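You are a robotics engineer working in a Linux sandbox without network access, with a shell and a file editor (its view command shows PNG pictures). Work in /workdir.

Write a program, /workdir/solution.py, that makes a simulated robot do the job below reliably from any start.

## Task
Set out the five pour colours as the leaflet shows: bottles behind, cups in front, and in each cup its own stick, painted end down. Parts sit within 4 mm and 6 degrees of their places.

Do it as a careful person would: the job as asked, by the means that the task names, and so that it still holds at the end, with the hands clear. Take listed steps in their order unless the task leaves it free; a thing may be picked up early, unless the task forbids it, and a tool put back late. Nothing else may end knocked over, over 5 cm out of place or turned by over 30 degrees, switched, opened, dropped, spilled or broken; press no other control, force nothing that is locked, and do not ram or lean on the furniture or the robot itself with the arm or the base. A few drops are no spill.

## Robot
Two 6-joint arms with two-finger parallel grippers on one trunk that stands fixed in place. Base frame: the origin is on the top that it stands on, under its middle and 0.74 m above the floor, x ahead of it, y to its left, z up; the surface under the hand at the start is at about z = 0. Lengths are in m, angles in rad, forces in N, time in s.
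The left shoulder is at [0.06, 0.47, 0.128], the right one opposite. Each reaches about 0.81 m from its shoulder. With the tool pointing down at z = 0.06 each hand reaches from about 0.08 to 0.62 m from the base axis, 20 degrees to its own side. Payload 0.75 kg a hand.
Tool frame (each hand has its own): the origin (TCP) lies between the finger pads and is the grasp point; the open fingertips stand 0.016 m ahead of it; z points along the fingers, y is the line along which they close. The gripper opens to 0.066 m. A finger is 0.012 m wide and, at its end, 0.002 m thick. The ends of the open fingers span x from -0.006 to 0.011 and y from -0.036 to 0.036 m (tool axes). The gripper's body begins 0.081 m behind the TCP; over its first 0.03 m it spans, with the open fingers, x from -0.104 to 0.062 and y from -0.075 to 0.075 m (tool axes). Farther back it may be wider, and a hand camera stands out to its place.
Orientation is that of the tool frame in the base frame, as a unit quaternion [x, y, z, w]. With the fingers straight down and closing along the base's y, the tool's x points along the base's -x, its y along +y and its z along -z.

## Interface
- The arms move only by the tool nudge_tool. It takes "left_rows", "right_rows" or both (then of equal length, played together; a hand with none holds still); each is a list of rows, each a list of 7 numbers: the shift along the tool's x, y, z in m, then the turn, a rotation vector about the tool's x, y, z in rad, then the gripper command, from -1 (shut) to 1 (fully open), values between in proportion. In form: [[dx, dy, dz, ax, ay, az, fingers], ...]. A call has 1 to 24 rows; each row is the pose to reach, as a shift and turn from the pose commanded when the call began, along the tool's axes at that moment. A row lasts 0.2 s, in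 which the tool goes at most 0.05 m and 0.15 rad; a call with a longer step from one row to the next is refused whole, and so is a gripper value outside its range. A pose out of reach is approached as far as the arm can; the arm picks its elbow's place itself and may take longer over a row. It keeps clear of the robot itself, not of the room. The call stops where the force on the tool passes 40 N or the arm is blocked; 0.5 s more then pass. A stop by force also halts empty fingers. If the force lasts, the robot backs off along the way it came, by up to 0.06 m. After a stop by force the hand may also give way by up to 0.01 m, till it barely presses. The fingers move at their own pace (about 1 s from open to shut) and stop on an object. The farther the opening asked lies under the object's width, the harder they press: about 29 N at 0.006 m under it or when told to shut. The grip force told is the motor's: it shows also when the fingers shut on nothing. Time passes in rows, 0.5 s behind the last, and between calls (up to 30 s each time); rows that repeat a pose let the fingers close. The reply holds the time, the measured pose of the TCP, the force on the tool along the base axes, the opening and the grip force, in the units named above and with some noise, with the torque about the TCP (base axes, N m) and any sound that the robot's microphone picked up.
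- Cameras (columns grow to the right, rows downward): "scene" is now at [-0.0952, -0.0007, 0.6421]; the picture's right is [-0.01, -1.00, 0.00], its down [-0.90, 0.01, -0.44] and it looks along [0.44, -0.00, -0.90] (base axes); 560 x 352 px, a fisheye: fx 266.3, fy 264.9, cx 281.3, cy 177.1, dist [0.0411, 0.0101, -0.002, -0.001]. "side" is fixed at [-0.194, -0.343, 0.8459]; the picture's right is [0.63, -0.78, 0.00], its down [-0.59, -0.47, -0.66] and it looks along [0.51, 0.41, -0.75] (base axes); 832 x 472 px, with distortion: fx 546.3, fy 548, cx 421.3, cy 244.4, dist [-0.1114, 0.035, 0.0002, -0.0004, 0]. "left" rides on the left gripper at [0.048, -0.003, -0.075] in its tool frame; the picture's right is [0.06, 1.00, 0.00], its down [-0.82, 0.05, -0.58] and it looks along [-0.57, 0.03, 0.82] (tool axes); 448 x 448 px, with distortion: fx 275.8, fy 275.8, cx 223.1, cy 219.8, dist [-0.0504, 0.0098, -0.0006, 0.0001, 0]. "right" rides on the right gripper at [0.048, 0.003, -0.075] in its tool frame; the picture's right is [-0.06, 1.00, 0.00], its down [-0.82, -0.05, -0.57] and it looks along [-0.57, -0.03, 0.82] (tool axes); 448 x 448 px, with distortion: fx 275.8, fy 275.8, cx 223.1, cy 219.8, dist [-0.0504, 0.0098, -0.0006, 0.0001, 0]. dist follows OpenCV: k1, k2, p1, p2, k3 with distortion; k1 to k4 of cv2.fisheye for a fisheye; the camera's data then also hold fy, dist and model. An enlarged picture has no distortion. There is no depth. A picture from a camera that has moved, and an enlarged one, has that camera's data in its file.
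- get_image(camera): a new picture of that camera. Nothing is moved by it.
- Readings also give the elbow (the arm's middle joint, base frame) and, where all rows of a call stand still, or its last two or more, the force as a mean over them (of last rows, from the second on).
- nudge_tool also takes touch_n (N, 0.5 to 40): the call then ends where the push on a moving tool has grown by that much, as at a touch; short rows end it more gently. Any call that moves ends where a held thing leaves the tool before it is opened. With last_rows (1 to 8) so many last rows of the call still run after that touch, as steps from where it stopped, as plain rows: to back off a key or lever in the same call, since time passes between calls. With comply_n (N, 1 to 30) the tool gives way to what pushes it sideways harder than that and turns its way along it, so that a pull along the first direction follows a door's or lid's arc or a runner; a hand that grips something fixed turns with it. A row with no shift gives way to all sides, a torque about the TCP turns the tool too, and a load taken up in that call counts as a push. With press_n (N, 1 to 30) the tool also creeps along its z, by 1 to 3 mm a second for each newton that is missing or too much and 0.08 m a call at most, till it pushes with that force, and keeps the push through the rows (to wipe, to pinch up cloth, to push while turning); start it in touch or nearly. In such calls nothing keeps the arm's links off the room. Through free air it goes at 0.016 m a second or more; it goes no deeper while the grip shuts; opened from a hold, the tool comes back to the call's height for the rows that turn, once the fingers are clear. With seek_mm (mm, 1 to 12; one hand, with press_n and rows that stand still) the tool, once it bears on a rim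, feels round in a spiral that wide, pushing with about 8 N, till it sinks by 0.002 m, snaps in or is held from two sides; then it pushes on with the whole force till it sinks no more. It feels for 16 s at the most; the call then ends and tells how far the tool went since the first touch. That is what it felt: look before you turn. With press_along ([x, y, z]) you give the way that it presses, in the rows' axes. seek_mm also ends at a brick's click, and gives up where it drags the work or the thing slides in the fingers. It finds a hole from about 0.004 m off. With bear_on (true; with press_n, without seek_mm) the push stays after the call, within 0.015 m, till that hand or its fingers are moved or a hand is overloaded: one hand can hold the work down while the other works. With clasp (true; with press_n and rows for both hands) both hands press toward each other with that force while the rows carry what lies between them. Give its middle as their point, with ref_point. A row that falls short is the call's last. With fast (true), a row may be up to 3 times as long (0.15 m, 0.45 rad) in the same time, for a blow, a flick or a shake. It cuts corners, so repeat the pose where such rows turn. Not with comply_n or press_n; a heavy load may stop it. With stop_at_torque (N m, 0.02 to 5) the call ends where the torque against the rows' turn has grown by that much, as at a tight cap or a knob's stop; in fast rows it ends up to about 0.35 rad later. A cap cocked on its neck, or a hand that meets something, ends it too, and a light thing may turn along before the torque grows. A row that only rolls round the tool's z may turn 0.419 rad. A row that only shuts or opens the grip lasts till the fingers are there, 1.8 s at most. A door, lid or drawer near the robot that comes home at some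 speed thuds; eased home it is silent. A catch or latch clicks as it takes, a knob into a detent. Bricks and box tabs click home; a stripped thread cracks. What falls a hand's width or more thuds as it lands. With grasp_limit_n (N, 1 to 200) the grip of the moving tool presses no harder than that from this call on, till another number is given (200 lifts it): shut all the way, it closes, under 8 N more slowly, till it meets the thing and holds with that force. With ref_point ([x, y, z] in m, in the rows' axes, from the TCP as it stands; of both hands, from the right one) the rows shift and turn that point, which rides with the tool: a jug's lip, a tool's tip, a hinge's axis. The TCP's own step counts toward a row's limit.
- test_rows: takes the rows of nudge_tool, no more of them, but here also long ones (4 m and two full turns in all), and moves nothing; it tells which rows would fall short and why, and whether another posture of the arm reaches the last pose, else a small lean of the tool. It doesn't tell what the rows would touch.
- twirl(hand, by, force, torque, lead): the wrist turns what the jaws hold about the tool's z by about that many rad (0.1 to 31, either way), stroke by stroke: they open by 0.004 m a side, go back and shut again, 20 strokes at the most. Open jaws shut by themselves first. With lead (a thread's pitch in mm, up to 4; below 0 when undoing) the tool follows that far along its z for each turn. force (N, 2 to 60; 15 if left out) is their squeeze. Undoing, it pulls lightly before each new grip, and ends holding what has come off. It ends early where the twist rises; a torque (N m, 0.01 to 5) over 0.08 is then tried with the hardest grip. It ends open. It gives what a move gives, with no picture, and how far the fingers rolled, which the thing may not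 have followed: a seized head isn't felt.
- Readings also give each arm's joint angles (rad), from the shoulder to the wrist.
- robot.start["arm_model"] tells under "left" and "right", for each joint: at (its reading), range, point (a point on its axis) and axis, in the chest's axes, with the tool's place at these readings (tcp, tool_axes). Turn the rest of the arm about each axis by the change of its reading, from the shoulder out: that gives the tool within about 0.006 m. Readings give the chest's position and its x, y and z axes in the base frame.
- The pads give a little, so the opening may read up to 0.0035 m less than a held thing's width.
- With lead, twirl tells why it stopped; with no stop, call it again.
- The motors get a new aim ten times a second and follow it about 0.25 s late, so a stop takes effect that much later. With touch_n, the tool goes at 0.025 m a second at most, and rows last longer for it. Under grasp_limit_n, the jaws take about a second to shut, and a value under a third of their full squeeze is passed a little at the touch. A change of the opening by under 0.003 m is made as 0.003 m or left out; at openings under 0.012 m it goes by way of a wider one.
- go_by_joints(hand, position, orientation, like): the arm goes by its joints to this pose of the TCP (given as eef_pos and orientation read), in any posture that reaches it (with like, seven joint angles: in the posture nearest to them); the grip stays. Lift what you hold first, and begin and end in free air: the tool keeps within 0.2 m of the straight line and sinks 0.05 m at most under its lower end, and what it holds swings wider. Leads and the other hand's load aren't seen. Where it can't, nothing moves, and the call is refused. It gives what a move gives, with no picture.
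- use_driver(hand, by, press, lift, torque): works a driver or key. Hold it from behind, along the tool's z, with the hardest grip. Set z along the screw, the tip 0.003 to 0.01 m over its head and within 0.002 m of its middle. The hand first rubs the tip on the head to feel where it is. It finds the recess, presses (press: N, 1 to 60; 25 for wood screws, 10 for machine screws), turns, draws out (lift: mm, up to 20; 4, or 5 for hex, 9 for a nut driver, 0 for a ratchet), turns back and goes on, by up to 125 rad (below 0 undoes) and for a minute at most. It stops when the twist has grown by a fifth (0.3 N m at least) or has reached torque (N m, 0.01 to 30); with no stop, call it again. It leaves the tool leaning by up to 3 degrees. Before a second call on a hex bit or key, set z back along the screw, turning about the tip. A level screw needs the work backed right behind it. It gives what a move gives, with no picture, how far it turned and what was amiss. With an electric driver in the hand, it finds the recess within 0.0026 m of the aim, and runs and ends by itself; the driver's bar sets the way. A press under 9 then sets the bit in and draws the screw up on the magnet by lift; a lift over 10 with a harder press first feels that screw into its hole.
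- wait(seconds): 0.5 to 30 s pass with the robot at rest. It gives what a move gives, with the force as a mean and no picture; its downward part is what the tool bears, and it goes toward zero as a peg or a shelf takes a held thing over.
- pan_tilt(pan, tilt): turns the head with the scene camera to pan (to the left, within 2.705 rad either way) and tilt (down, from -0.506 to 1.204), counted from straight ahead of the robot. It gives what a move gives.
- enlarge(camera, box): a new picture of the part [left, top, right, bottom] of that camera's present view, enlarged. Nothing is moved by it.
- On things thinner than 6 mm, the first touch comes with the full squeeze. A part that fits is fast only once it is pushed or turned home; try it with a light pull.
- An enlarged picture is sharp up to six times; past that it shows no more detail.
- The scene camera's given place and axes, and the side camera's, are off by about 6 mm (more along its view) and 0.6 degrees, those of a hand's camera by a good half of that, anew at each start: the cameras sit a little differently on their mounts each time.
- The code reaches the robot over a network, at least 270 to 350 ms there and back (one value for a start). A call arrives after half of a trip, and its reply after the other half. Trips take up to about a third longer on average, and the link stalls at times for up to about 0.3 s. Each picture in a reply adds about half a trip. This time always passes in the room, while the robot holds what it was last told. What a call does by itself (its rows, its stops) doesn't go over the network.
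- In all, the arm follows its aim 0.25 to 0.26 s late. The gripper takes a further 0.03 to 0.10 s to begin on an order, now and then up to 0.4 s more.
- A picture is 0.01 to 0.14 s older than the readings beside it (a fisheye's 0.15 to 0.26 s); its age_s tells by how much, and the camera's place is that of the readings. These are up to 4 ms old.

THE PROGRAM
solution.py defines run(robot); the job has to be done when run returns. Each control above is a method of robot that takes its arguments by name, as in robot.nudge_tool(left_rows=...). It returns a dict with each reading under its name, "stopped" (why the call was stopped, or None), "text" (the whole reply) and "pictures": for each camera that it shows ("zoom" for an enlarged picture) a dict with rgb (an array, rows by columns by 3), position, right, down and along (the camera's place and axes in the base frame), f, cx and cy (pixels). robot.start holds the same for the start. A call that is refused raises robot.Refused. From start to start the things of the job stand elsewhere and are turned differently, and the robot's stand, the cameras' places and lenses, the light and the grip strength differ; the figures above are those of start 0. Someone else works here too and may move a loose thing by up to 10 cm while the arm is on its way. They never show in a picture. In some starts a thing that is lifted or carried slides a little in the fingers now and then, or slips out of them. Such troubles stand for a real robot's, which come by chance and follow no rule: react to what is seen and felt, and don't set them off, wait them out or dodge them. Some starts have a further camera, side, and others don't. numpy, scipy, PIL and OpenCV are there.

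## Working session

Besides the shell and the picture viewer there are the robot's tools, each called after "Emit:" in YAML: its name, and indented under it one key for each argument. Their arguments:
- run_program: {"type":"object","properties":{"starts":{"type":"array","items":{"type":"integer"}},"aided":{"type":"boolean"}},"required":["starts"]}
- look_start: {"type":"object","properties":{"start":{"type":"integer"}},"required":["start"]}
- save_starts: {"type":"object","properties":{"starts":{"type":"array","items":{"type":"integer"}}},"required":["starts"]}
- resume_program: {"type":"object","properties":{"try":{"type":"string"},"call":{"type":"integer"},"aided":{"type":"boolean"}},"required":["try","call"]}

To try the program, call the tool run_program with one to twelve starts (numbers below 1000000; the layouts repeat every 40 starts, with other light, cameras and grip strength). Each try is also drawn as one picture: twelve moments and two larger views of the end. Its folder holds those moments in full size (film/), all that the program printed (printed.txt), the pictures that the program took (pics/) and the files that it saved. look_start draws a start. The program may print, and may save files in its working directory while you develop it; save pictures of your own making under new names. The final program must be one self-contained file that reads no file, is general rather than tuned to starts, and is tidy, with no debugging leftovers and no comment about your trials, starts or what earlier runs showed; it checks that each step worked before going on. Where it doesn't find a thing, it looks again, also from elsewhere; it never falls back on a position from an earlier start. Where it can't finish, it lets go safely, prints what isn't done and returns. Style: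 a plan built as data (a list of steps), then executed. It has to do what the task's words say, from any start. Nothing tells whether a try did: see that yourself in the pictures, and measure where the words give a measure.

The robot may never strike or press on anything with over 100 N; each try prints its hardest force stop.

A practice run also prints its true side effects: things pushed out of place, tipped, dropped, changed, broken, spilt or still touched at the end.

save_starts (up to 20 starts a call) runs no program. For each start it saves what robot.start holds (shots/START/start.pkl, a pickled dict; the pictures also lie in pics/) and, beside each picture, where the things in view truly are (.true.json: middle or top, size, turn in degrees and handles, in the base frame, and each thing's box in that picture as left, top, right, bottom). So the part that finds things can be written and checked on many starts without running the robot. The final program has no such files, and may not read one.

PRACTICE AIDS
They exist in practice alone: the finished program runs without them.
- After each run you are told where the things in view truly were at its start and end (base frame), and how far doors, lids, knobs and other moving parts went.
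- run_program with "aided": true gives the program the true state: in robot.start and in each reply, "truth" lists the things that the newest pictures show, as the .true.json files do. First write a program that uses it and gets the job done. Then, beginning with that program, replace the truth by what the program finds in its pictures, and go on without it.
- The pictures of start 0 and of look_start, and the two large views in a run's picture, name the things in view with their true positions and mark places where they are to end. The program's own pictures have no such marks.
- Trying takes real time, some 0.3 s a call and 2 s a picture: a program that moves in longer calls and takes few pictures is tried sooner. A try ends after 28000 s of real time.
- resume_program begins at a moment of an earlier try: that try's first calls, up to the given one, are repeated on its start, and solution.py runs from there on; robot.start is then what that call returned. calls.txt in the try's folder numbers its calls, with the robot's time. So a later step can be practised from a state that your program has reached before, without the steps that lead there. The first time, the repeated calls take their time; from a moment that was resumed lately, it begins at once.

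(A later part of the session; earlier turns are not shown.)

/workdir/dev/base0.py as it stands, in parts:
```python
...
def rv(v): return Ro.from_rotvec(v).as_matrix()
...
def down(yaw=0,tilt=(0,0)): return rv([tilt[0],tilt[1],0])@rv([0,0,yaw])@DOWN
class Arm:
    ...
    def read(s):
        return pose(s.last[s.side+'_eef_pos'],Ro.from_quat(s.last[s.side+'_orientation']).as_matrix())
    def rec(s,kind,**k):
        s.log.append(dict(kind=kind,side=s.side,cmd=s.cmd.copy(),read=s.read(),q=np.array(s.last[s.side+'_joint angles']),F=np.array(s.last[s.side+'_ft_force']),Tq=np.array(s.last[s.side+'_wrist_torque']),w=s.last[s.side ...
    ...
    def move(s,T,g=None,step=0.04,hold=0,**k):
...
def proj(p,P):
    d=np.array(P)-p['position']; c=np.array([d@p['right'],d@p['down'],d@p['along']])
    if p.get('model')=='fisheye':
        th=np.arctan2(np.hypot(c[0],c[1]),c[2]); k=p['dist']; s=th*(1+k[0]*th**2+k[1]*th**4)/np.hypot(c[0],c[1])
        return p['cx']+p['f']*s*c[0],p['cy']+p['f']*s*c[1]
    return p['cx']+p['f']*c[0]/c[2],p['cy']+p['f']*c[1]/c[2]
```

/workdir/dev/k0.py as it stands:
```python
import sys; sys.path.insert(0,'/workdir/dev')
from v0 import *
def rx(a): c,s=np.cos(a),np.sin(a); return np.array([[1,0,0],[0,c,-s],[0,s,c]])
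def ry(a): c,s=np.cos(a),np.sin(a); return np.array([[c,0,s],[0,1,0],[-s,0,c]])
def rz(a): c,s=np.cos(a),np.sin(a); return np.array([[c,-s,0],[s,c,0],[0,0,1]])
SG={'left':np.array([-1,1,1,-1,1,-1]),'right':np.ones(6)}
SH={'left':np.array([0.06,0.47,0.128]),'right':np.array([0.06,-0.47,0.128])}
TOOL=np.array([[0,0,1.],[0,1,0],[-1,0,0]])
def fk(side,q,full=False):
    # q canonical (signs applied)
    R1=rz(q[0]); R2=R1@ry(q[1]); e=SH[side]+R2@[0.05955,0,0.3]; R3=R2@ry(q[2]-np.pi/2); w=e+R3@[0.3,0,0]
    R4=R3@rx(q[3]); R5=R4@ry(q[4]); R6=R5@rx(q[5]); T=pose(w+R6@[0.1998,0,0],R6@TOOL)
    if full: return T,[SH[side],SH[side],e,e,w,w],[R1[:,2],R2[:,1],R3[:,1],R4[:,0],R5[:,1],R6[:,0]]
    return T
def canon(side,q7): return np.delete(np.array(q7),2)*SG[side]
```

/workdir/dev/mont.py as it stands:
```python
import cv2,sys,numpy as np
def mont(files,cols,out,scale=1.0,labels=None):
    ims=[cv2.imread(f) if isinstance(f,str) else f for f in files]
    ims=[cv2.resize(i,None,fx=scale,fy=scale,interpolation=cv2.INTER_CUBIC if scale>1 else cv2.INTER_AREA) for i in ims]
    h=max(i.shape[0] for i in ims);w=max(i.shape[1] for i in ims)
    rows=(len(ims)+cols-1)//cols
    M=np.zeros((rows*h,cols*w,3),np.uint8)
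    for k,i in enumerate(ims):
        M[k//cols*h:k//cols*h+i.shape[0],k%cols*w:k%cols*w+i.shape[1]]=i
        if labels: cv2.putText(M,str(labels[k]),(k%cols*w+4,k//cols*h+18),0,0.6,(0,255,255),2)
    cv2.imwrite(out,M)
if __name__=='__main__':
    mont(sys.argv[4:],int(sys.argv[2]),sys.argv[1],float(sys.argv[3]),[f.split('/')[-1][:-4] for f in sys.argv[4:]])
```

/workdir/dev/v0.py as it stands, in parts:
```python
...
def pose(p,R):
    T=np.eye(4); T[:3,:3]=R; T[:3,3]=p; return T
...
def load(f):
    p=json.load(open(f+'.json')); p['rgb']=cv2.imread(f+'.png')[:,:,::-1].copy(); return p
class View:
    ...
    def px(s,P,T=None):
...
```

```bash
cd /workdir/dev; python3 - <<'E'
from k0 import *
from mont import mont
np.set_printoptions(precision=3,suppress=True,linewidth=190)
ims=[]
for i in range(40):
  d=pickle.load(open(f'../shots/{i}/start.pkl','rb'))
  for s in('left','right'):
    v=View(d['pictures'][s]); m=d['arm_model'][s]; R=np.array(m['tool_axes']).T; p=np.array(m['tcp'])+d['chest position']
    M=np.linalg.inv(pose(p,R))@v.T
    if i<12 and s=='left' or i<3: print(i,s,M[:3,3],M[:3,2],M[:3,0],v.f,v.c,v.rgb.shape,d[s+'_grip_width'],d['pictures']['scene']['rgb'].shape,d['pictures']['scene']['f'],d['pictures']['scene']['model'])
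    if i in(0,2,5,9) and s=='right':
        im=(np.clip(v.rgb[:,:,::-1]/255.,0,1)**0.55*255).astype(np.uint8); im=cv2.resize(im[110:290],None,fx=2,fy=2,interpolation=cv2.INTER_CUBIC); v.T=M
        for P in [(x,y,z) for x in(-0.006,0.006) for y in(-0.033,0.033) for z in (0.016,0)]:
            u=(v.px(P)-[0,110]+0.5)*2; cv2.circle(im,(int(u[0]),int(u[1])),2,(0,0,255) if P[2] else (0,255,0),-1)
        ims.append(im)
mont(ims,2,'m.png')
E
```

```text
0 left [ 0.049 -0.002 -0.074] [-0.574  0.035  0.818] [ 0.059  0.998 -0.001] [275.8 275.8] [223.1 219.8] (448, 448, 3) 0.066 (352, 560, 3) 266.3 fisheye
0 right [ 0.048  0.003 -0.074] [-0.574 -0.034  0.818] [-0.06   0.998 -0.001] [275.8 275.8] [223.1 219.8] (448, 448, 3) 0.066 (352, 560, 3) 266.3 fisheye
1 left [ 0.048 -0.003 -0.075] [-0.574  0.035  0.818] [0.06  0.998 0.   ] [275.8 275.8] [223.1 219.8] (448, 448, 3) 0.066 (352, 560, 3) 266.3 fisheye
1 right [ 0.049  0.003 -0.074] [-0.574 -0.034  0.818] [-0.059  0.998  0.   ] [275.8 275.8] [223.1 219.8] (448, 448, 3) 0.066 (352, 560, 3) 266.3 fisheye
2 left [ 0.047 -0.002 -0.074] [-0.575  0.034  0.818] [0.06  0.998 0.   ] [275.8 275.8] [223.1 219.8] (448, 448, 3) 0.066 (352, 560, 3) 266.3 fisheye
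2 right [ 0.048  0.002 -0.074] [-0.575 -0.034  0.818] [-0.059  0.998 -0.   ] [275.8 275.8] [223.1 219.8] (448, 448, 3) 0.066 (352, 560, 3) 266.3 fisheye
3 left [ 0.047 -0.004 -0.075] [-0.573  0.033  0.819] [0.059 0.998 0.001] [275.8 275.8] [223.1 219.8] (448, 448, 3) 0.0659 (352, 560, 3) 266.3 fisheye
4 left [ 0.048 -0.002 -0.074] [-0.573  0.035  0.819] [ 0.059  0.998 -0.001] [275.8 275.8] [223.1 219.8] (448, 448, 3) 0.0659 (352, 560, 3) 266.3 fisheye
5 left [ 0.047 -0.002 -0.075] [-0.573  0.032  0.819] [0.059 0.998 0.002] [275.8 275.8] [223.1 219.8] (448, 448, 3) 0.066 (352, 560, 3) 266.3 fisheye
6 left [ 0.047 -0.002 -0.075] [-0.573  0.034  0.819] [ 0.059  0.998 -0.   ] [275.8 275.8] [223.1 219.8] (448, 448, 3) 0.066 (352, 560, 3) 266.3 fisheye
7 left [ 0.048 -0.002 -0.075] [-0.574  0.033  0.818] [0.059 0.998 0.   ] [275.8 275.8] [223.1 219.8] (448, 448, 3) 0.066 (352, 560, 3) 266.3 fisheye
8 left [ 0.047 -0.003 -0.075] [-0.574  0.036  0.818] [ 0.061  0.998 -0.001] [275.8 275.8] [223.1 219.8] (448, 448, 3) 0.0659 (352, 560, 3) 266.3 fisheye
9 left [ 0.048 -0.002 -0.075] [-0.575  0.033  0.817] [0.058 0.998 0.   ] [275.8 275.8] [223.1 219.8] (448, 448, 3) 0.066 (352, 560, 3) 266.3 fisheye
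10 left [ 0.048 -0.004 -0.075] [-0.574  0.034  0.818] [0.06  0.998 0.   ] [275.8 275.8] [223.1 219.8] (448, 448, 3) 0.0661 (352, 560, 3) 266.3 fisheye
11 left [ 0.049 -0.003 -0.075] [-0.573  0.034  0.819] [ 0.06   0.998 -0.   ] [275.8 275.8] [223.1 219.8] (448, 448, 3) 0.066 (352, 560, 3) 266.3 fisheye
```

View /workdir/dev/m.png

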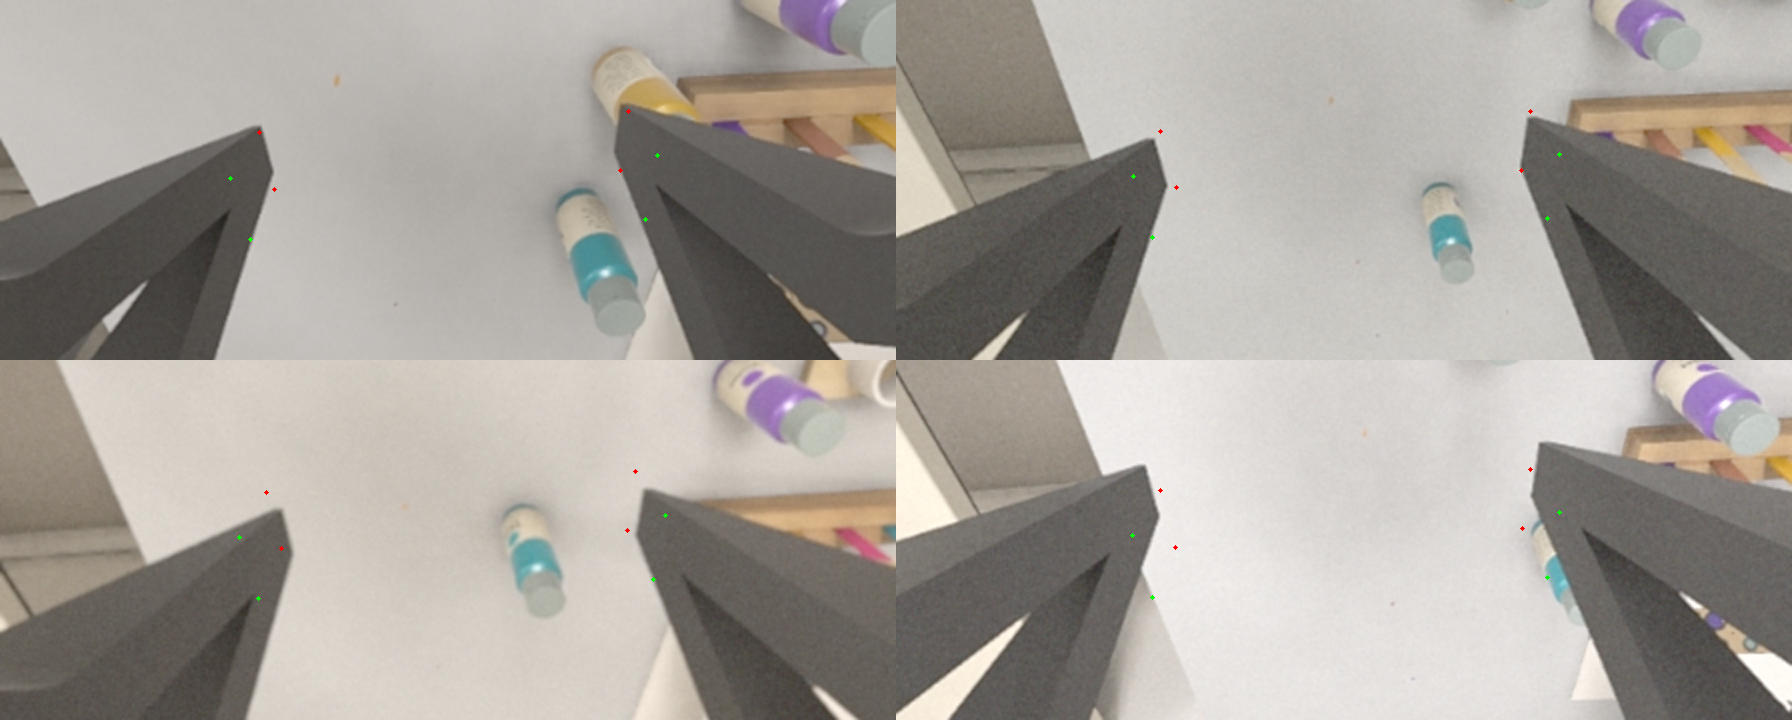

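```bash
cd /workdir
cat > solution.py <<'E'
import sys; sys.path.insert(0,'/workdir/dev')
from base0 import *
def run(robot):
    log=[]; a=Arm(robot,'right',log)
    robot.pan_tilt(pan=-0.3,tilt=0.55)
    c=np.array([0.33,-0.14,0.27])
    def shot(T,g):
        a.move(T,g=g,hold=3); p=robot.get_image(camera='scene')['pictures']['scene']
        u,v=proj(p,a.read()[:3,3]-0.09*a.read()[:3,2]); h=95
        a.rec('z',pic=robot.enlarge(camera='scene',box=[int(u-h),int(max(0,v-h)),int(u+h),int(v+h)])['pictures']['zoom'])
    eye=np.array([-0.07,-0.02,0.69]); d=c-eye; d/=np.linalg.norm(d)
    z=np.cross(d,[0,0,1.]); z/=-np.linalg.norm(z); z=z if z[1]>0 else -z
    a.move(pose([0.33,-0.2,0.3],down(0.6)))
    R1=np.c_[-d,np.cross(z,-d),z]; shot(pose(c,R1),1); shot(pose(c,R1),-1)
    R2=R1@rv([0,0,np.pi/2]); R3=R1@rv([0,0,-np.pi/2])
    shot(pose(c,R2 if R2[2,0]<0 else R3),-1)
    pickle.dump(log,open('log.pkl','wb'))
E
```

```text
(no output)
```

Emit:
run_program:
  starts: [0]

```text
start 0: the program ran to its end; ended at 18 s after 11 calls; force stops 0; side effects: none; picture: runs/007_start0/film.png
truly, at the start (base frame, m): sealed copper bottle middle [0.284, -0.233, 0.052], turned -112.0 degrees; copper class cup middle [0.501, 0.435, 0.035], turned -107.0 degrees; copper tipped stick middle [0.455, -0.083, 0.063], turned -90.0 degrees; sealed teal bottle middle [0.524, -0.19, 0.052], turned 28.0 degrees; teal class cup middle [0.432, 0.546, 0.035], turned -37.0 degrees; teal tipped stick middle [0.455, 0.037, 0.063], turned -90.0 degrees; sealed violet bottle middle [0.384, -0.104, 0.052], turned -51.0 degrees; violet class cup middle [0.41, 0.367, 0.035], turned 60.0 degrees; violet tipped stick middle [0.455, -0.123, 0.063], turned -90.0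 degrees; sealed berry bottle middle [0.174, -0.129, 0.052], turned -60.0 degrees; berry class cup middle [0.157, 0.315, 0.035], turned 13.0 degrees; berry tipped stick middle [0.455, 0.002, 0.063], turned -90.0 degrees; sealed gold bottle middle [0.433, -0.174, 0.052], turned 82.0 degrees; gold class cup middle [0.233, 0.575, 0.035], turned 170.0 degrees; gold tipped stick middle [0.455, -0.043, 0.063], turned -90.0 degrees; kitchen roll middle [0.72, 0.7, 0.115], turned -70.0 degrees
truly, at the end (base frame, m): sealed copper bottle middle [0.284, -0.233, 0.052], turned -112.0 degrees; copper class cup middle [0.501, 0.435, 0.035], turned -107.0 degrees; copper tipped stick middle [0.455, -0.083, 0.063], turned -90.0 degrees; sealed teal bottle middle [0.524, -0.19, 0.052], turned 28.0 degrees; teal class cup middle [0.432, 0.546, 0.035], turned -37.0 degrees; teal tipped stick middle [0.455, 0.037, 0.063], turned -90.0 degrees; sealed violet bottle middle [0.384, -0.104, 0.052], turned -51.0 degrees; violet class cup middle [0.41, 0.367, 0.035], turned 60.0 degrees; violet tipped stick middle [0.455, -0.123, 0.063], turned -90.0 degrees; sealed berry bottle middle [0.174, -0.129, 0.052], turned -60.0 degrees; berry class cup middle [0.157, 0.315, 0.035], turned 13.0 degrees; berry tipped stick middle [0.455, 0.002, 0.063], turned -90.0 degrees; sealed gold bottle middle [0.433, -0.174, 0.052], turned 82.0 degrees; gold class cup middle [0.233, 0.575, 0.035], turned 170.0 degrees; gold tipped stick middle [0.455, -0.043, 0.063], turned -90.0 degrees; kitchen roll middle [0.72, 0.7, 0.115], turned -70.0 degrees
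```

```bash
cd /workdir/dev; python3 - <<'E'
from k0 import *
from mont import mont
L=[e for e in pickle.load(open('../runs/007_start0/log.pkl','rb')) if e['kind']=='z']; ims=[]
for k,e in enumerate(L):
    v=View(e['pic']); T=e['read'].copy(); T[:3,3]+=[0.004,0.004,0.002]; im=(np.clip(v.rgb[:,:,::-1]/255.,0,1)**0.5*255).astype(np.uint8); im=cv2.resize(im,None,fx=1.5,fy=1.5,interpolation=cv2.INTER_CUBIC)
    ax=1 if k<2 else 0
    def P(a,z):
        p=np.zeros(3); p[ax]=a; p[2]=z; return tuple(((v.px(T[:3,:3]@p+T[:3,3])+0.5)*1.5).astype(int).tolist())
    for a in np.arange(-6,7)*0.02: cv2.line(im,P(a,0.02),P(a,-0.24),(0,0,255) if abs(a)<1e-6 else (255,255,0),1); cv2.putText(im,'%d'%round(a*1e3),P(a,0.04),0,0.4,(0,0,255),1)
    for z in np.arange(-12,2)*0.02: cv2.line(im,P(-0.12,z),P(0.12,z),(0,0,255) if abs(z)<1e-6 else (255,255,0),1); cv2.putText(im,'%d'%round(z*1e3),P(0.125,z),0,0.4,(0,0,255),1)
    ims.append(im)
mont([ims[0],ims[2]],2,'m.png')
E
```

```text
(no output)
```

View /workdir/dev/m.png

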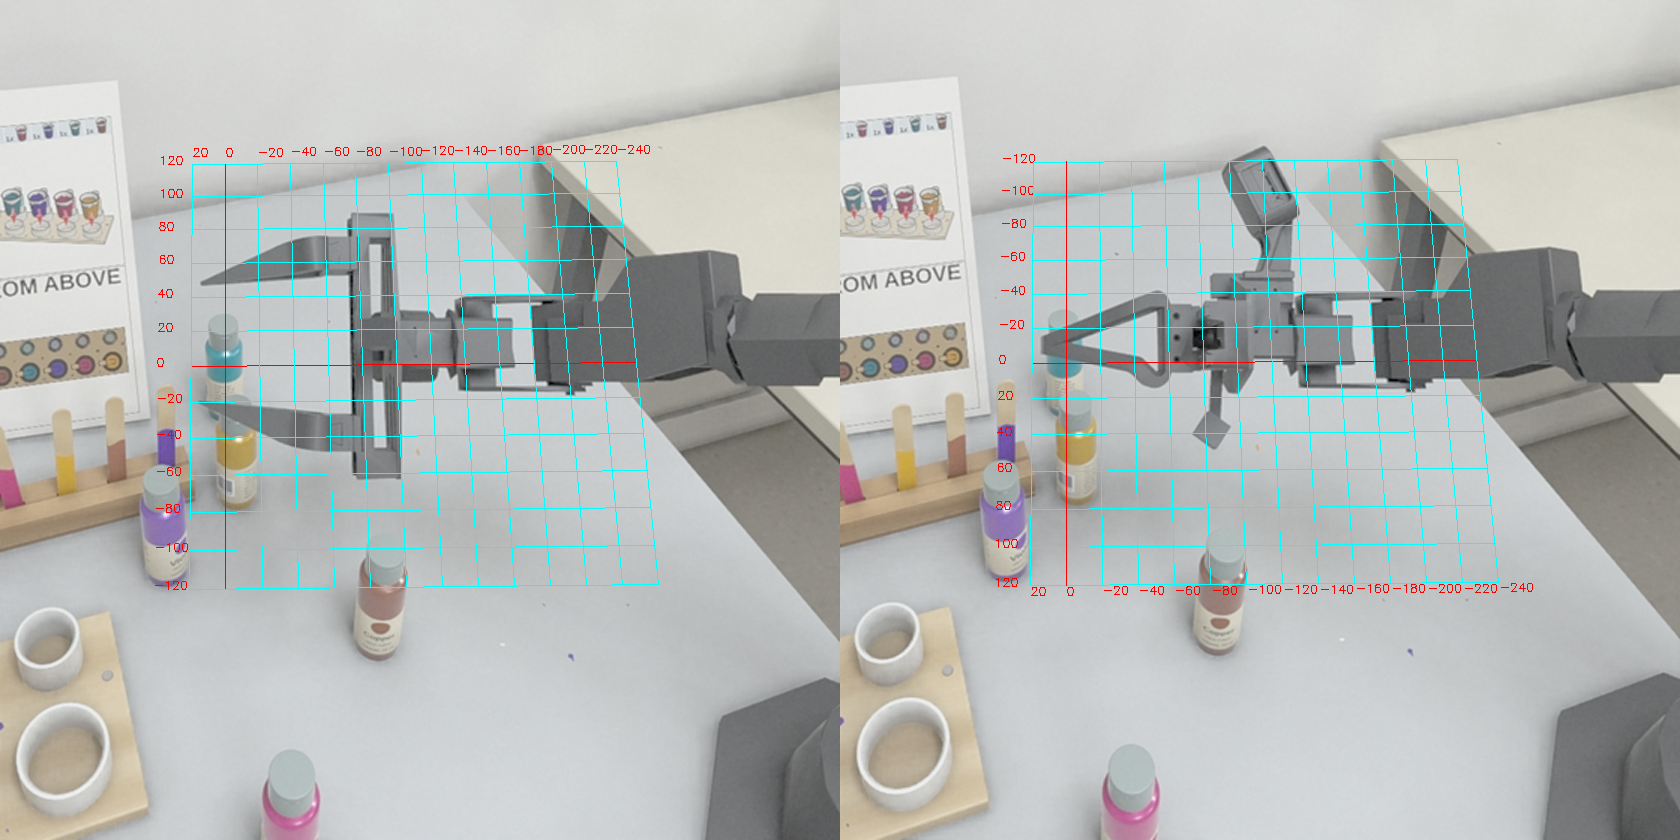

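```bash
mkdir -p /workdir/dev/src; cd /workdir/dev/src; cat > 10_base.py <<'E'
"""Sets out the five pour colours on the tray as the leaflet shows: bottles, then cups, then sticks.

The head camera finds the tray, the leaflet and the things. The tray's rings then serve as a
calibration target for both arms, and every grasp and set-down is aimed by the hand's own camera.
What one arm cannot bring to its place is passed to the other: bottles and cups by way of the
table, sticks from hand to hand.
"""
import itertools
from collections import namedtuple

import cv2
import numpy as np
from scipy.ndimage import maximum_filter1d
from scipy.optimize import least_squares, linear_sum_assignment
from scipy.spatial.distance import cdist
from scipy.spatial.transform import Rotation

# Hue (degrees), its tolerance, least saturation, and the two channels whose contrast shows the paint.
PAINTS = {
    "copper": (13, 9, 0.26, 0, 1),
    "teal": (190, 22, 0.22, 1, 0),
    "violet": (261, 22, 0.22, 2, 1),
    "berry": (338, 14, 0.30, 0, 1),
    "gold": (38, 6, 0.57, 1, 2),
}

# The tray: x to the back, y to the left, origin on the table under its middle.
PITCH, BOARD_TOP, BOARD_HALF = 0.08, 0.010, (0.067, 0.205)
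Ring = namedtuple("Ring", "x inner outer top")
RINGS = {"bottle": Ring(0.036, 0.0185, 0.0218, 0.038), "cup": Ring(-0.036, 0.0251, 0.0285, 0.032)}

# The things: origin at the foot, z along the axis; a stick's x is the normal of its face.
BOTTLE_R, BOTTLE_H, CAP_R, CAP_FROM, SHOULDER, LABEL = 0.0165, 0.104, 0.0128, 0.085, 0.081, (0.011, 0.051)
CUP_FOOT_R, CUP_RIM_R, CUP_H, CUP_PAINT = 0.020, 0.028, 0.070, 0.052
STICK_L, STICK_W, STICK_T, STICK_PAINT = 0.114, 0.014, 0.002, 0.062
RACK_TOP, RACK_FLOOR, RACK_PITCH = 0.030, 0.006, 0.04

FULL_OPEN = 0.066
X, Y, Z = np.eye(3)


class Trouble(Exception):
    """A step did not work out; the message says what was seen or felt."""


# ---------------------------------------------------------------- geometry

def turn(vector):
    return cv2.Rodrigues(np.asarray(vector, float))[0]


def turn_of(R):
    return Rotation.from_matrix(R).as_rotvec()


def pose(position, R=np.eye(3)):
    T = np.eye(4)
    T[:3, :3], T[:3, 3] = R, position
    return T


def inv(T):
    return pose(-T[:3, 3] @ T[:3, :3], T[:3, :3].T)


def apply(T, points):
    return np.asarray(points, float) @ T[:3, :3].T + T[:3, 3]


def shifted(T, shift):
    return pose(T[:3, 3] + shift, T[:3, :3])


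def twist(six):
    return pose(six[:3], turn(six[3:]))


def offset(A, B):
    """The shift and the turn, in base axes, that lead from pose A to pose B."""
    return np.r_[B[:3, 3] - A[:3, 3], turn_of(B[:3, :3] @ A[:3, :3].T)]


def between(A, B, share):
    d = offset(A, B) * share
    return pose(A[:3, 3] + d[:3], turn(d[3:]) @ A[:3, :3])


def norm(v):
    return np.linalg.norm(v, axis=-1)


def unit(v):
    return v / (norm(v)[..., None] + 1e-12)


def wrap(angle):
    return (angle + np.pi) % (2 * np.pi) - np.pi


def swing(a, b):
    """The least rotation that takes direction a to direction b."""
    axis = np.cross(a, b)
    return turn(unit(axis) * np.arctan2(norm(axis), np.dot(a, b)))


def lean_of(T):
    return np.arccos(np.clip(T[2, 2], -1, 1))


def grid(*axes):
    return np.stack(np.meshgrid(*axes, indexing="ij"), -1).reshape(-1, len(axes))


def steps(half, step):
    n = int(np.ceil(half / step - 1e-9))
    return np.arange(-n, n + 1) * step


def circle(z, radius, n=24):
    a = np.arange(n) * 2 * np.pi / n
    return np.stack([radius * np.cos(a), radius * np.sin(a), np.full(n, z)], 1)


Solid = namedtuple("Solid", "T half radius")


def box(T, centre, half):
    return Solid(T @ pose(centre), np.array(half), 0.0)


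def cylinder(T, low, high, radius):
    return Solid(T @ pose([0, 0, (low + high) / 2]), np.array([0, 0, (high - low) / 2]), radius)


def distance(points, solids):
    """Signed distance of points to the nearest solid, for distances up to 0.1 m."""
    flat = points.reshape(-1, 3).astype(np.float32)
    nearest = np.full(len(flat), 0.1, np.float32)
    low, high = flat.min(0), flat.max(0)
    for T, half, radius in solids:
        if norm(np.clip(T[:3, 3], low, high) - T[:3, 3]) > norm(half) + radius + 0.1:
            continue
        T, half = T.astype(np.float32), half.astype(np.float32)
        x, y, z = np.abs(T[:3, :3].T @ (flat - T[:3, 3]).T) - half[:, None]
        across = np.hypot(np.maximum(x, 0), np.maximum(y, 0)) + np.minimum(np.maximum(x, y), 0) - radius
        outside = np.hypot(np.maximum(across, 0), np.maximum(z, 0))
        nearest = np.minimum(nearest, outside + np.minimum(np.maximum(across, z), 0))
    return nearest.reshape(points.shape[:-1])
E
cat > 20_view.py <<'E'
# ---------------------------------------------------------------- pictures

def sample(image, uv):
    flat = uv.reshape(-1, 2).astype(np.float32)
    padded = np.concatenate([flat, np.zeros((1024 - len(flat) % 1024, 2), np.float32)]).reshape(-1, 1024, 2)
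    values = cv2.remap(image, padded, None, cv2.INTER_LINEAR, borderMode=cv2.BORDER_REPLICATE)
    return values.reshape((-1,) + image.shape[2:])[:len(flat)].reshape(uv.shape[:-1] + image.shape[2:])


def ramp(value, middle, width):
    return np.clip(0.5 + (value - middle) / width, 0, 1)


def camera_pose(picture):
    u, _, vt = np.linalg.svd(np.array([picture["right"], picture["down"], picture["along"]], float).T)
    return pose(picture["position"], u @ vt)


class View:
    """A picture with its lens and pose, white-balanced so that the table is grey 1."""

    def __init__(self, picture, T, white=None):
        self.T = T
        self.f = np.array([picture["f"], picture.get("fy", picture["f"])], float)
        self.c = np.array([picture["cx"], picture["cy"]], float)
        self.lens, self.k = picture.get("model"), picture.get("dist")
        raw = np.asarray(picture["rgb"], np.float32)
        self.size = np.array(raw.shape[1::-1])
        self.white = self.table_colour(raw, white)
        self.rgb = raw / self.white
        self.maps = {}

    @property
    def eye(self):
        return self.T[:3, 3]

    def table_colour(self, raw, otherwise):
        uv = grid(np.arange(4, self.size[0], 8), np.arange(4, self.size[1], 8))
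        ray = self.ray(uv)
        spot = self.eye - ray * self.eye[2] / np.minimum(ray[:, 2:], -1e-3)
        colours = raw[uv[:, 1], uv[:, 0]]
        grey = (colours.max(1) > 90) & (colours.min(1) > 0.76 * colours.max(1))
        table = grey & (abs(spot[:, 0] - 0.3) < 0.27) & (abs(spot[:, 1]) < 0.6)
        if table.sum() > 200:
            return np.median(colours[table], 0)
        if otherwise is not None:
            return otherwise
        return np.median(colours[grey] if grey.any() else colours + 1, 0)

    def bend(self, xy):
        r2, k = (xy ** 2).sum(-1, keepdims=True), self.k
        if self.lens == "fisheye":
            r = np.sqrt(r2) + 1e-12
            t = np.arctan(r)
            return xy / r * t * (1 + k[0] * t ** 2 + k[1] * t ** 4 + k[2] * t ** 6 + k[3] * t ** 8)
        if self.lens is None:
            return xy
        r2, x, y = np.minimum(r2, 3), xy[..., :1], xy[..., 1:]
        skew = [2 * k[2] * x * y + k[3] * (r2 + 2 * x * x), k[2] * (r2 + 2 * y * y) + 2 * k[3] * x * y]
        return xy * (1 + k[0] * r2 + k[1] * r2 ** 2 + k[4] * r2 ** 3) + np.concatenate(skew, -1)

    def px(self, points):
        local = (np.asarray(points, float) - self.eye) @ self.T[:3, :3]
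        return self.bend(local[..., :2] / np.maximum(local[..., 2:], 2e-3)) * self.f + self.c

    def ray(self, uv):
        bent = (np.asarray(uv, float) - self.c) / self.f
        xy = bent
        for _ in range(12 if self.lens else 0):
            xy = xy + bent - self.bend(xy)
        return np.concatenate([xy, np.ones_like(xy[..., :1])], -1) @ self.T[:3, :3].T

    def on_level(self, uv, z):
        ray = self.ray(uv)
        return self.eye + ray * (z - self.eye[2]) / np.minimum(ray[..., 2:], -1e-3)

    def holds(self, uv, margin=3):
        return ((uv >= margin) & (uv <= self.size - 1 - margin)).all(-1)

    def scale(self, point):
        """Pixels to the metre at that point."""
        return self.f[0] / max((point - self.eye) @ self.T[:3, 2], 0.03)

    def map(self, name):
        if name not in self.maps:
            self.maps[name] = self.make_map(name)
        return self.maps[name]

    def make_map(self, name):
        if name == "soft":
            return cv2.GaussianBlur(self.rgb, (0, 0), 0.7)
        soft = self.map("soft")
        if name == "hsv":
            return cv2.cvtColor(soft, cv2.COLOR_RGB2HSV)
        if name == "light":
            return np.log((soft.min(2) + soft.mean(2)) / 2 + 0.13)
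        if name == "shade":
            return -np.minimum(soft.max(2), 0.7)
        if name == "warm":
            return (soft[..., 0] - soft[..., 2]) / (soft[..., 0] + soft[..., 2] + 0.1)
        if name == "robot":
            dark = (soft.max(2) < 0.42) & (np.ptp(soft, axis=2) < 0.06)
            dark = cv2.morphologyEx(dark.astype(np.float32), cv2.MORPH_OPEN, np.ones((3, 3)))
            return cv2.dilate(cv2.morphologyEx(dark, cv2.MORPH_CLOSE, np.ones((7, 7))), np.ones((5, 5)))
        high, low = PAINTS[name][3:]
        return (soft[..., high] - soft[..., low]) / (soft[..., high] + soft[..., low] + 0.1)

    def tint(self, hue, tolerance, least, most=2.0):
        h, s, v = self.map("hsv").transpose(2, 0, 1)
        near = 1 - ramp(abs((h - hue + 180) % 360 - 180), tolerance, 4)
        return near * ramp(s, least, 0.1) * (1 - ramp(s, most, 0.1)) * ramp(s * v, 0.07, 0.04)

    def paint(self, colour):
        """How surely each pixel shows that paint."""
        if ("paint", colour) not in self.maps:
            self.maps["paint", colour] = self.tint(*PAINTS[colour][:3])
        return self.maps["paint", colour]

    def ridges(self, width):
        """Bright bands up to that many pixels wide."""
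        size = int(2 * width + 5) | 1
        kernel = cv2.getStructuringElement(cv2.MORPH_ELLIPSE, (size, size))
        return np.minimum(cv2.morphologyEx(self.map("light"), cv2.MORPH_TOPHAT, kernel), 0.3) * (1 - self.map("robot"))


# ---------------------------------------------------------------- fitting outlines to edges

# Points of an outline, its direction there, and the way across it in which the named map falls.
Edge = namedtuple("Edge", "points along across map")
Fit = namedtuple("Fit", "T information matched share")


def hoop(z, radius, name, across, eye=None, side=0, n=48):
    """A circle round the axis; across is (outward, upward); side keeps the near (1) or far (-1) part."""
    points = circle(z, radius, n)
    outward = circle(0, 1, n)
    keep = np.ones(n, bool) if not side else side * (outward @ eye - radius) > 0
    return Edge(points[keep], np.cross(Z, outward)[keep], (across[0] * outward + across[1] * Z)[keep], name)


def line(start, end, across, name, n=10):
    points = np.linspace(start, end, n)
    return Edge(points, np.tile(unit(points[-1] - points[0]), (n, 1)), np.tile(across, (n, 1)), name)


def flanks(low, high, name, eye, n=10):
    """The two lines that bound a cone from (z, radius) low to high, as seen from the eye."""
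    slope = (high[1] - low[1]) / (high[0] - low[0])
    cosine = (low[1] + slope * (eye[2] - low[0])) / max(norm(eye[:2]), 1e-6)
    if abs(cosine) > 0.9:
        return []
    outward = [turn(Z * (np.arctan2(eye[1], eye[0]) + side * np.arccos(cosine))) @ X for side in (-1, 1)]
    return [line(o * low[1] + Z * low[0], o * high[1] + Z * high[0], o, name, n) for o in outward]


def unblocked(points, eye, solids):
    if not solids or not len(points):
        return np.ones(len(points), bool)
    way = eye - points
    along = np.minimum(np.geomspace(0.004, 0.2, 26), 0.8 * norm(way)[:, None])
    return distance(points[:, None] + along[..., None] * unit(way)[:, None], solids).min(1) > 0


def project_outline(view, outline, T, solids):
    """The outline's visible points: model points, pixels, image normals and the names of their maps."""
    edges = outline(apply(inv(T), view.eye))
    points, along, across = (np.concatenate([edge[i] for edge in edges]) for i in range(3))
    names = np.concatenate([[edge.map] * len(edge.points) for edge in edges])
    uv = view.px(apply(T, points))
    normal = unit(view.px(apply(T, points + 1e-4 * along)) - uv)[:, ::-1] * [1, -1]
    normal *= np.sign(((view.px(apply(T, points + 1e-4 * across)) - uv) * normal).sum(1, keepdims=True))
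    seen = view.holds(uv, 4) & ((sample(view.map("robot"), uv) < 0.2) | (names == "shade"))
    seen[seen] = unblocked(apply(T, points[seen]), view.eye, solids)
    return points[seen], uv[seen], normal[seen], names[seen]


def fall(view, names, uv, normal):
    """How fast each point's map falls along its normal; uv may hold several places for each point."""
    rate = np.zeros(uv.shape[:-1])
    for name in set(names):
        own = names == name
        step = normal[own, None] * 0.6
        rate[own] = sample(view.map(name), uv[own] - step) - sample(view.map(name), uv[own] + step)
    return rate * view.holds(uv)


def snap(view, outline, T, shifts, solids=()):
    """The pose, among those shifted so, at which the outline best lies on edges."""
    points, _, normal, names = project_outline(view, outline, T, solids)
    if len(points) < 8:
        return T
    uv = view.px(apply(T, points)[:, None] + shifts)
    score = np.clip(fall(view, names, uv, normal), -0.02, 0.06).sum(0)
    return shifted(T, shifts[score.argmax()])


def fit_outline(view, outline, T, frame, spread, solids=(), reaches=(3, 2, 1.5)):
    """Moves the outline onto the picture's edges; spread is the prior's, as shift and turn about frame."""
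    start, six, prior = T, np.zeros(6), np.diag(1 / np.square(spread))
    for reach in reaches:
        points, uv, normal, names = project_outline(view, outline, T, solids)
        if len(points) < 8:
            return Fit(T, prior, 0, 0.0)
        across = steps(reach + 0.25, 0.25)
        places = uv[:, None] + across[:, None] * normal[:, None]
        beside = normal[:, None, ::-1] * [1, -1]
        rate = sum(fall(view, names, places + side * beside, normal) for side in (-1, 0, 1)) / 3
        peak = rate[:, 1:-1].argmax(1) + 1
        before, top, after = (rate[np.arange(len(peak)), peak + i] for i in (-1, 0, 1))
        found = uv + normal * (across[peak] + (before - after) / (8 * (before - 2 * top + after) - 1e-9))[:, None]
        strength = np.clip(top / 0.05, 0, 1) ** 2 * (top > 0.012) * (top >= before) * (top >= after)
        found[strength == 0] = uv[strength == 0]

        def miss(motion):
            return ((view.px(apply(frame @ twist(motion) @ inv(frame) @ start, points)) - found) * normal).sum(1)

        for _ in range(4):
            misses = miss(six)
            J = np.stack([(miss(six + d) - misses) / 1e-6 for d in np.eye(6) * 1e-6], 1)
            weight = strength / (1 + (3 * misses / reach) ** 2) * min(1, 40 / (strength.sum() + 1e-6)) / 0.3 ** 2
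            information = J.T @ (weight[:, None] * J) + prior
            six = six - np.linalg.solve(information, J.T @ (weight * misses) + prior @ six)
        T = frame @ twist(six) @ inv(frame) @ start
    matched = int(((abs(miss(six)) < 0.9) & (strength > 0)).sum())
    return Fit(T, information, matched, matched / len(points))
E
cat > 30_shapes.py <<'E'
# ---------------------------------------------------------------- shapes

def socket_centre(kind, column):
    """In the tray's axes; column 0 is the leftmost."""
    return np.array([RINGS[kind].x, (2 - column) * PITCH, BOARD_TOP])


def tray_outline(_eye):
    edges = []
    for (kind, ring), column in itertools.product(RINGS.items(), range(5)):
        for radius, way in ((ring.inner, -1), (ring.outer, 1)):
            edge = hoop(ring.top - BOARD_TOP, radius, "light", (way, 0), n=36)
            edges.append(edge._replace(points=edge.points + socket_centre(kind, column)))
    return edges


def ring_middles():
    return np.concatenate([circle(ring.top - BOARD_TOP, (ring.inner + ring.outer) / 2, 14) + socket_centre(kind, column)
                           for kind, ring in RINGS.items() for column in range(5)])


def finger_outline(_eye):
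    """The edges round the open fingertips as the hand's camera sees them, in tool axes."""
    edges = []
    for side in (-1, 1):
        near, far, top, under = np.array(FINGER_CORNERS) * [1, side, 1]
        edges += [line(near + 0.1 * (top - near), top, X, "shade", 14),
                  line(near + 0.2 * (far - near), near + 0.8 * (far - near), -side * Y, "shade", 8),
                  line(far + 0.1 * (under - far), under, -side * Y, "shade", 14)]
    return edges


FINGER_CORNERS = [(0.005, 0.033, 0.016), (-0.005, 0.033, 0.016), (0.0105, 0.043, -0.002), (-0.013, 0.034, -0.008)]


def cup_radius(z):
    return CUP_FOOT_R + (CUP_RIM_R - 0.001 - CUP_FOOT_R) * z / CUP_H


def stick_corners(low, high):
    return grid([-STICK_T / 2, STICK_T / 2], [-STICK_W / 2, STICK_W / 2], [low, high])


class Thing:
    """A bottle, cup or stick: its shape, its colour and where it was last seen."""

    def __init__(self, kind, colour):
        self.kind, self.colour, self.T = kind, colour, None

    def __str__(self):
        return f"the {self.colour} {self.kind}"

    def solids(self, T=None):
        T = self.T if T is None else T
        if self.kind == "bottle":
            return [cylinder(T, 0, CAP_FROM, BOTTLE_R), cylinder(T, CAP_FROM, BOTTLE_H, CAP_R)]
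        if self.kind == "cup":
            return [cylinder(T, 0, CUP_H / 2, cup_radius(CUP_H / 2)), cylinder(T, CUP_H / 2, CUP_H, CUP_RIM_R)]
        return [box(T, [0, 0, STICK_L / 2], [STICK_T / 2, STICK_W / 2, STICK_L / 2])]

    def spheres(self):
        """Rows of centre and radius that fill the thing, in its own axes."""
        if self.kind == "stick":
            return grid([0], [-0.004, 0.004], np.linspace(0.003, STICK_L - 0.003, 15), [0.003])
        levels = ([(z, BOTTLE_R) for z in (0.005, 0.03, 0.055, 0.08)] if self.kind == "bottle"
                  else [(z, cup_radius(z) + 0.001) for z in (0.005, 0.025, 0.045, 0.065)])
        return np.concatenate([np.c_[circle(z, r - 0.005, 8), np.full(8, 0.005)] for z, r in levels])

    def patches(self):
        """Convex parts from foot to top, each with 1 if painted, 0 if not, and None if it may be either."""
        def part(low, high):
            return np.concatenate([circle(*low, 16), circle(*high, 16)])

        if self.kind == "bottle":
            return [(part((0, BOTTLE_R), (LABEL[0], BOTTLE_R)), 1),
                    (part((LABEL[0], BOTTLE_R), (LABEL[1], BOTTLE_R)), 0),
                    (part((LABEL[1], BOTTLE_R), (SHOULDER, BOTTLE_R)), 1),
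                    (part((CAP_FROM, CAP_R), (BOTTLE_H, CAP_R)), 0)]
        if self.kind == "cup":
            return [(part((0, CUP_FOOT_R), (CUP_PAINT, cup_radius(CUP_PAINT))), 1)]
        return [(stick_corners(0, RACK_TOP - RACK_FLOOR), None), (stick_corners(RACK_TOP - RACK_FLOOR, STICK_PAINT), 1)]

    def outline(self, eye):
        paint = self.colour
        if self.kind == "bottle":
            return [hoop(0.002, BOTTLE_R - 0.0005, paint, (1, -1), eye, 1),
                    hoop(LABEL[0], BOTTLE_R, paint, (0, 1), eye, 1),
                    hoop(LABEL[1], BOTTLE_R, paint, (0, -1), eye, 1),
                    hoop(SHOULDER, BOTTLE_R - 0.0005, paint, (1, 0), eye, -1),
                    hoop(CAP_FROM, CAP_R, paint, (0, 1), eye, 1),
                    *flanks((LABEL[1] + 0.002, BOTTLE_R), (SHOULDER - 0.002, BOTTLE_R), paint, eye)]
        if self.kind == "cup":
            foot = hoop(0.001, CUP_FOOT_R, paint, (1, 0), eye, 1)
            sides = flanks((0.004, cup_radius(0.004)), (0.04, cup_radius(0.04)), paint, eye)
            return [hoop(CUP_H - 0.001, CUP_RIM_R, "light", (1, 0)),
                    hoop(CUP_H - 0.001, CUP_RIM_R - 0.0018, "light", (-1, 0)), *([foot] + sides if sides else [])]
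        edges = []
        for side in (-1, 1):
            y = side * STICK_W / 2
            edges += [line([0, y, 0.004], [0, y, STICK_PAINT - 0.008], side * Y, paint, 16),
                      line([0, y, STICK_PAINT + 0.008], [0, y, STICK_L - 0.008], side * Y, "warm", 12)]
        outward = np.array([[0, np.cos(a), np.sin(a)] for a in np.linspace(0.4, np.pi - 0.4, 9)])
        tip = outward * STICK_W / 2 + Z * (STICK_L - STICK_W / 2)
        return edges + [Edge(tip, np.cross(X, outward), outward, "warm")]

    def own_blockers(self, T):
        """The cap hides part of a bottle's own outline."""
        return [cylinder(T, CAP_FROM + 0.004, BOTTLE_H, CAP_R)] if self.kind == "bottle" else []


def likeness(view, thing, T, solids=()):
    """Overlap (0 to 1) of the thing's paint, were it at T, with that paint in the picture; and the share in sight."""
    eye = apply(inv(T), view.eye)
    patches = thing.patches()[::1 if eye[2] > 0.05 else -1]
    hulls = [(cv2.convexHull(view.px(apply(T, points)).astype(np.float32))[:, 0], kind) for points, kind in patches]
    corners = np.concatenate([hull for hull, _ in hulls])
    border = 0.008 * view.scale(T[:3, 3])
    low, high = np.floor(corners.min(0) - border).astype(int), np.ceil(corners.max(0) + border).astype(int)
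    start, end = np.maximum(low, 0), np.minimum(high, view.size)
    if (end <= start).any() or (high - low).max() > 2 * view.size.max():
        return 0.0, 0.0
    drawn = np.zeros((high - low)[::-1], np.uint8)
    for hull, kind in hulls:
        cv2.fillConvexPoly(drawn, np.round((hull - low) * 16).astype(np.int32), 2 if kind is None else kind, shift=4)
    whole = (drawn == 1).sum()
    drawn = drawn[start[1] - low[1]:end[1] - low[1], start[0] - low[0]:end[0] - low[0]]
    window = np.s_[start[1]:end[1], start[0]:end[0]]
    paint, painted = view.paint(thing.colour)[window], drawn == 1
    counts = (drawn < 2) * np.maximum(1 - view.map("robot")[window], paint)
    for T_solid, half, radius in solids:
        if norm(T_solid[:3, 3] - view.eye) < norm(apply(T, Z * 0.04) - view.eye):
            shell = np.concatenate([circle(z, radius, 12) + [x, y, 0] for x, y, z in grid(*np.c_[-half, half])])
            cover = cv2.convexHull(view.px(apply(T_solid, shell)).astype(np.float32))[:, 0]
            cv2.fillConvexPoly(counts, np.round(np.clip(cover - start, -4000, 4000)).astype(np.int32), 0.0)
    union = (counts * np.maximum(paint, painted)).sum()
    return (counts * paint * painted).sum() / (union + 0.1 * whole + 1), (counts * painted).sum() / (whole + 1)
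E
cat > ../build.py <<'E'
import glob,sys,os
D='/workdir/dev/'
def source(upto='99'):
    return '\n\n'.join(open(f).read().rstrip('\n')+'\n' for f in sorted(glob.glob(D+'src/*.py')) if os.path.basename(f)[:2]<=upto)
if __name__=='__main__':
    s=source(); open(D+'sol.py','w').write(s)
    if len(sys.argv)>1 and sys.argv[1]=='final': open('/workdir/solution.py','w').write(s)
    elif len(sys.argv)>1: open('/workdir/solution.py','w').write(s+'\n\n'+''.join(open(D+a+'.py').read()+'\n' for a in sys.argv[1:]))
E
cd ..; python3 build.py; cat > u.py <<'E'
import sys; sys.path.insert(0,'/workdir/dev')
import json,glob,pickle,time,re
from sol import *
from mont import mont
np.set_printoptions(precision=1,suppress=True,linewidth=190)
def load(f):
    f=f[:-4] if f.endswith('.png') else f
    p=json.load(open(f+'.json')); p['rgb']=cv2.imread(f+'.png')[:,:,::-1].copy(); return p
def lv(f): p=load(f); return View(p,camera_pose(p))
def truth(i):
    th={}
    for f in glob.glob(f'/workdir/shots/{i%40}/pics/*.true.json'):
        for t in json.load(open(f))['things']:
            n=t['name']; c=[c for c in PAINTS if c in n.split()]; k=[k for k in('bottle','cup','stick') if k in n]
            th[(k[0],c[0]) if c else n]=np.array(t['centre'])
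    return th
def bgr(v,sc=1): return cv2.resize(np.clip(v.rgb[:,:,::-1]*170,0,255).astype(np.uint8),None,fx=sc,fy=sc,interpolation=cv2.INTER_CUBIC)
def dots(im,uv,sc=1,col=(0,255,0),r=1):
    for u in uv: cv2.circle(im,tuple(int(round(x)) for x in np.clip((u+0.5)*sc-0.5,-9999,9999)),r,col,-1)
    return im
def crop(im,c,h):
    x,y=int(c[0]),int(c[1]); return cv2.copyMakeBorder(im,h,h,h,h,0)[max(y,0):max(y,0)+2*h,max(x,0):max(x,0)+2*h]
E
cat > a6.py <<'E'
# head camera: tray fit, then things against truth -> absolute heights
from u import *
import sol
ims=[]
for d in sorted(glob.glob('/workdir/runs/006_*')):
    st=int(d.split('start')[1]); th=truth(st); fs=sorted(glob.glob(d+'/pics/*zoom.png')); V=[lv(f) for f in fs]; v=V[0]
    t0=time.time(); rid=cv2.GaussianBlur(v.ridges(4),(0,0),2); M=ring_middles(); best=(0,)
    for a in steps(0.2,0.025):
        sh=grid(np.arange(0.24,0.36,0.004),np.arange(-0.02,0.22,0.004),[0]); s=sample(rid,v.px((M@turn(Z*a).T)[None]+sh[:,None])).mean(1)
        if s.max()>best[0]: best=(s.max(),pose(sh[s.argmax()],turn(Z*a)))
    T=best[1]; f=fit_outline(v,tray_outline,T,T,[.01,.01,.01,.01,.01,.1],reaches=(4,3,2,1.5))
    print(st,round(best[0],2),f.matched,round(f.share,2),f.T[:3,3]*1e3,turn_of(f.T[:3,:3])*1e3,np.sqrt(np.diag(np.linalg.inv(f.information)))*1e3,round(time.time()-t0,1))
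    # camera correction from truth things
    obs=[]
    for (k,c),p in [(k,p) for k,p in th.items() if isinstance(k,tuple) and k[0]!='stick']:
        w=V[1 if k=='cup' else 2]; t=Thing(k,c); T0=pose([p[0],p[1],0]); T1=snap(w,t.outline,T0,grid(steps(.025,.001),steps(.025,.001),[0]),t.own_blockers(T0))
        g=fit_outline(w,t.outline,T1,T1,[.01,.01,1e-4,1e-3,1e-3,1e-3],t.own_blockers(T1)); mid=Z*0.06
        if g.share>0.5: obs.append((w.ray(w.px(apply(g.T,mid))),p*[1,1,0]+mid))
        if st in(41,45) and c in('copper','gold','teal'):
            im=dots(bgr(w,3),project_outline(w,t.outline,g.T,t.own_blockers(g.T))[1],3); ims.append(crop(im,w.px(apply(g.T,Z*.04))*3,150))
    def rs(x):
        C=twist(x); e=apply(C,v.eye); return np.r_[np.concatenate([np.cross(unit(C[:3,:3]@r),p-e) for r,p in obs])*1e3,(e-v.eye)/0.006*0.4,x[3:]/0.01*0.4]
    r=least_squares(rs,np.zeros(6),loss='soft_l1'); Tt=twist(r.x)@f.T
    print('    n',len(obs),'rms',np.std(r.fun[:-6]).round(2),'tray',Tt[:3,3]*1e3,turn_of(Tt[:3,:3])*1e3)
mont(ims,6,'m.png')
E
python3 a6.py
```

```text
41 0.2 718 1.0 [296.  154.9   6.6] [-3.4 -5.2  9.5] [0.4 0.2 0.5 2.5 3.3 1.6] 0.4
    n 9 rms 0.17 tray [295.4 149.7   2.5] [-3.1  1.2  0.2]
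42 0.21 717 1.0 [299.2  45.3   6.6] [ -1.6  -1.1 -10.3] [0.3 0.1 0.4 2.6 3.4 1.6] 0.3
    n 8 rms 0.34 tray [295.6  49.6   2.5] [-1.4  1.6  0. ]
44 0.2 720 1.0 [300.3 163.7  -5.5] [ 5.  -3.1  1.4] [0.4 0.2 0.5 2.6 3.4 1.6] 0.3
    n 9 rms 0.13 tray [295.4 149.2   1.8] [-3.4 -0.9 -1.3]
45 0.2 719 1.0 [298.9 146.8   2.9] [-10.6  -6.6   6.6] [0.4 0.2 0.5 2.7 3.5 1.6] 0.3
    n 10 rms 0.19 tray [295.3 149.8   2.1] [-0.8  1.7  2. ]
47 0.19 717 1.0 [299.5  50.6  -9.7] [-0.4  4.8 -6.8] [0.3 0.1 0.4 2.8 3.6 1.7] 0.4
    n 8 rms 0.29 tray [295.8  49.3   1.5] [ 0.6 -0.6  0.6]
49 0.2 717 1.0 [293.9  50.   -0.1] [-5.6  1.7  9.3] [0.3 0.1 0.4 2.7 3.6 1.6] 0.3
    n 9 rms 0.3 tray [296.   49.6   2. ] [-1.7 -2.   0.3]
```

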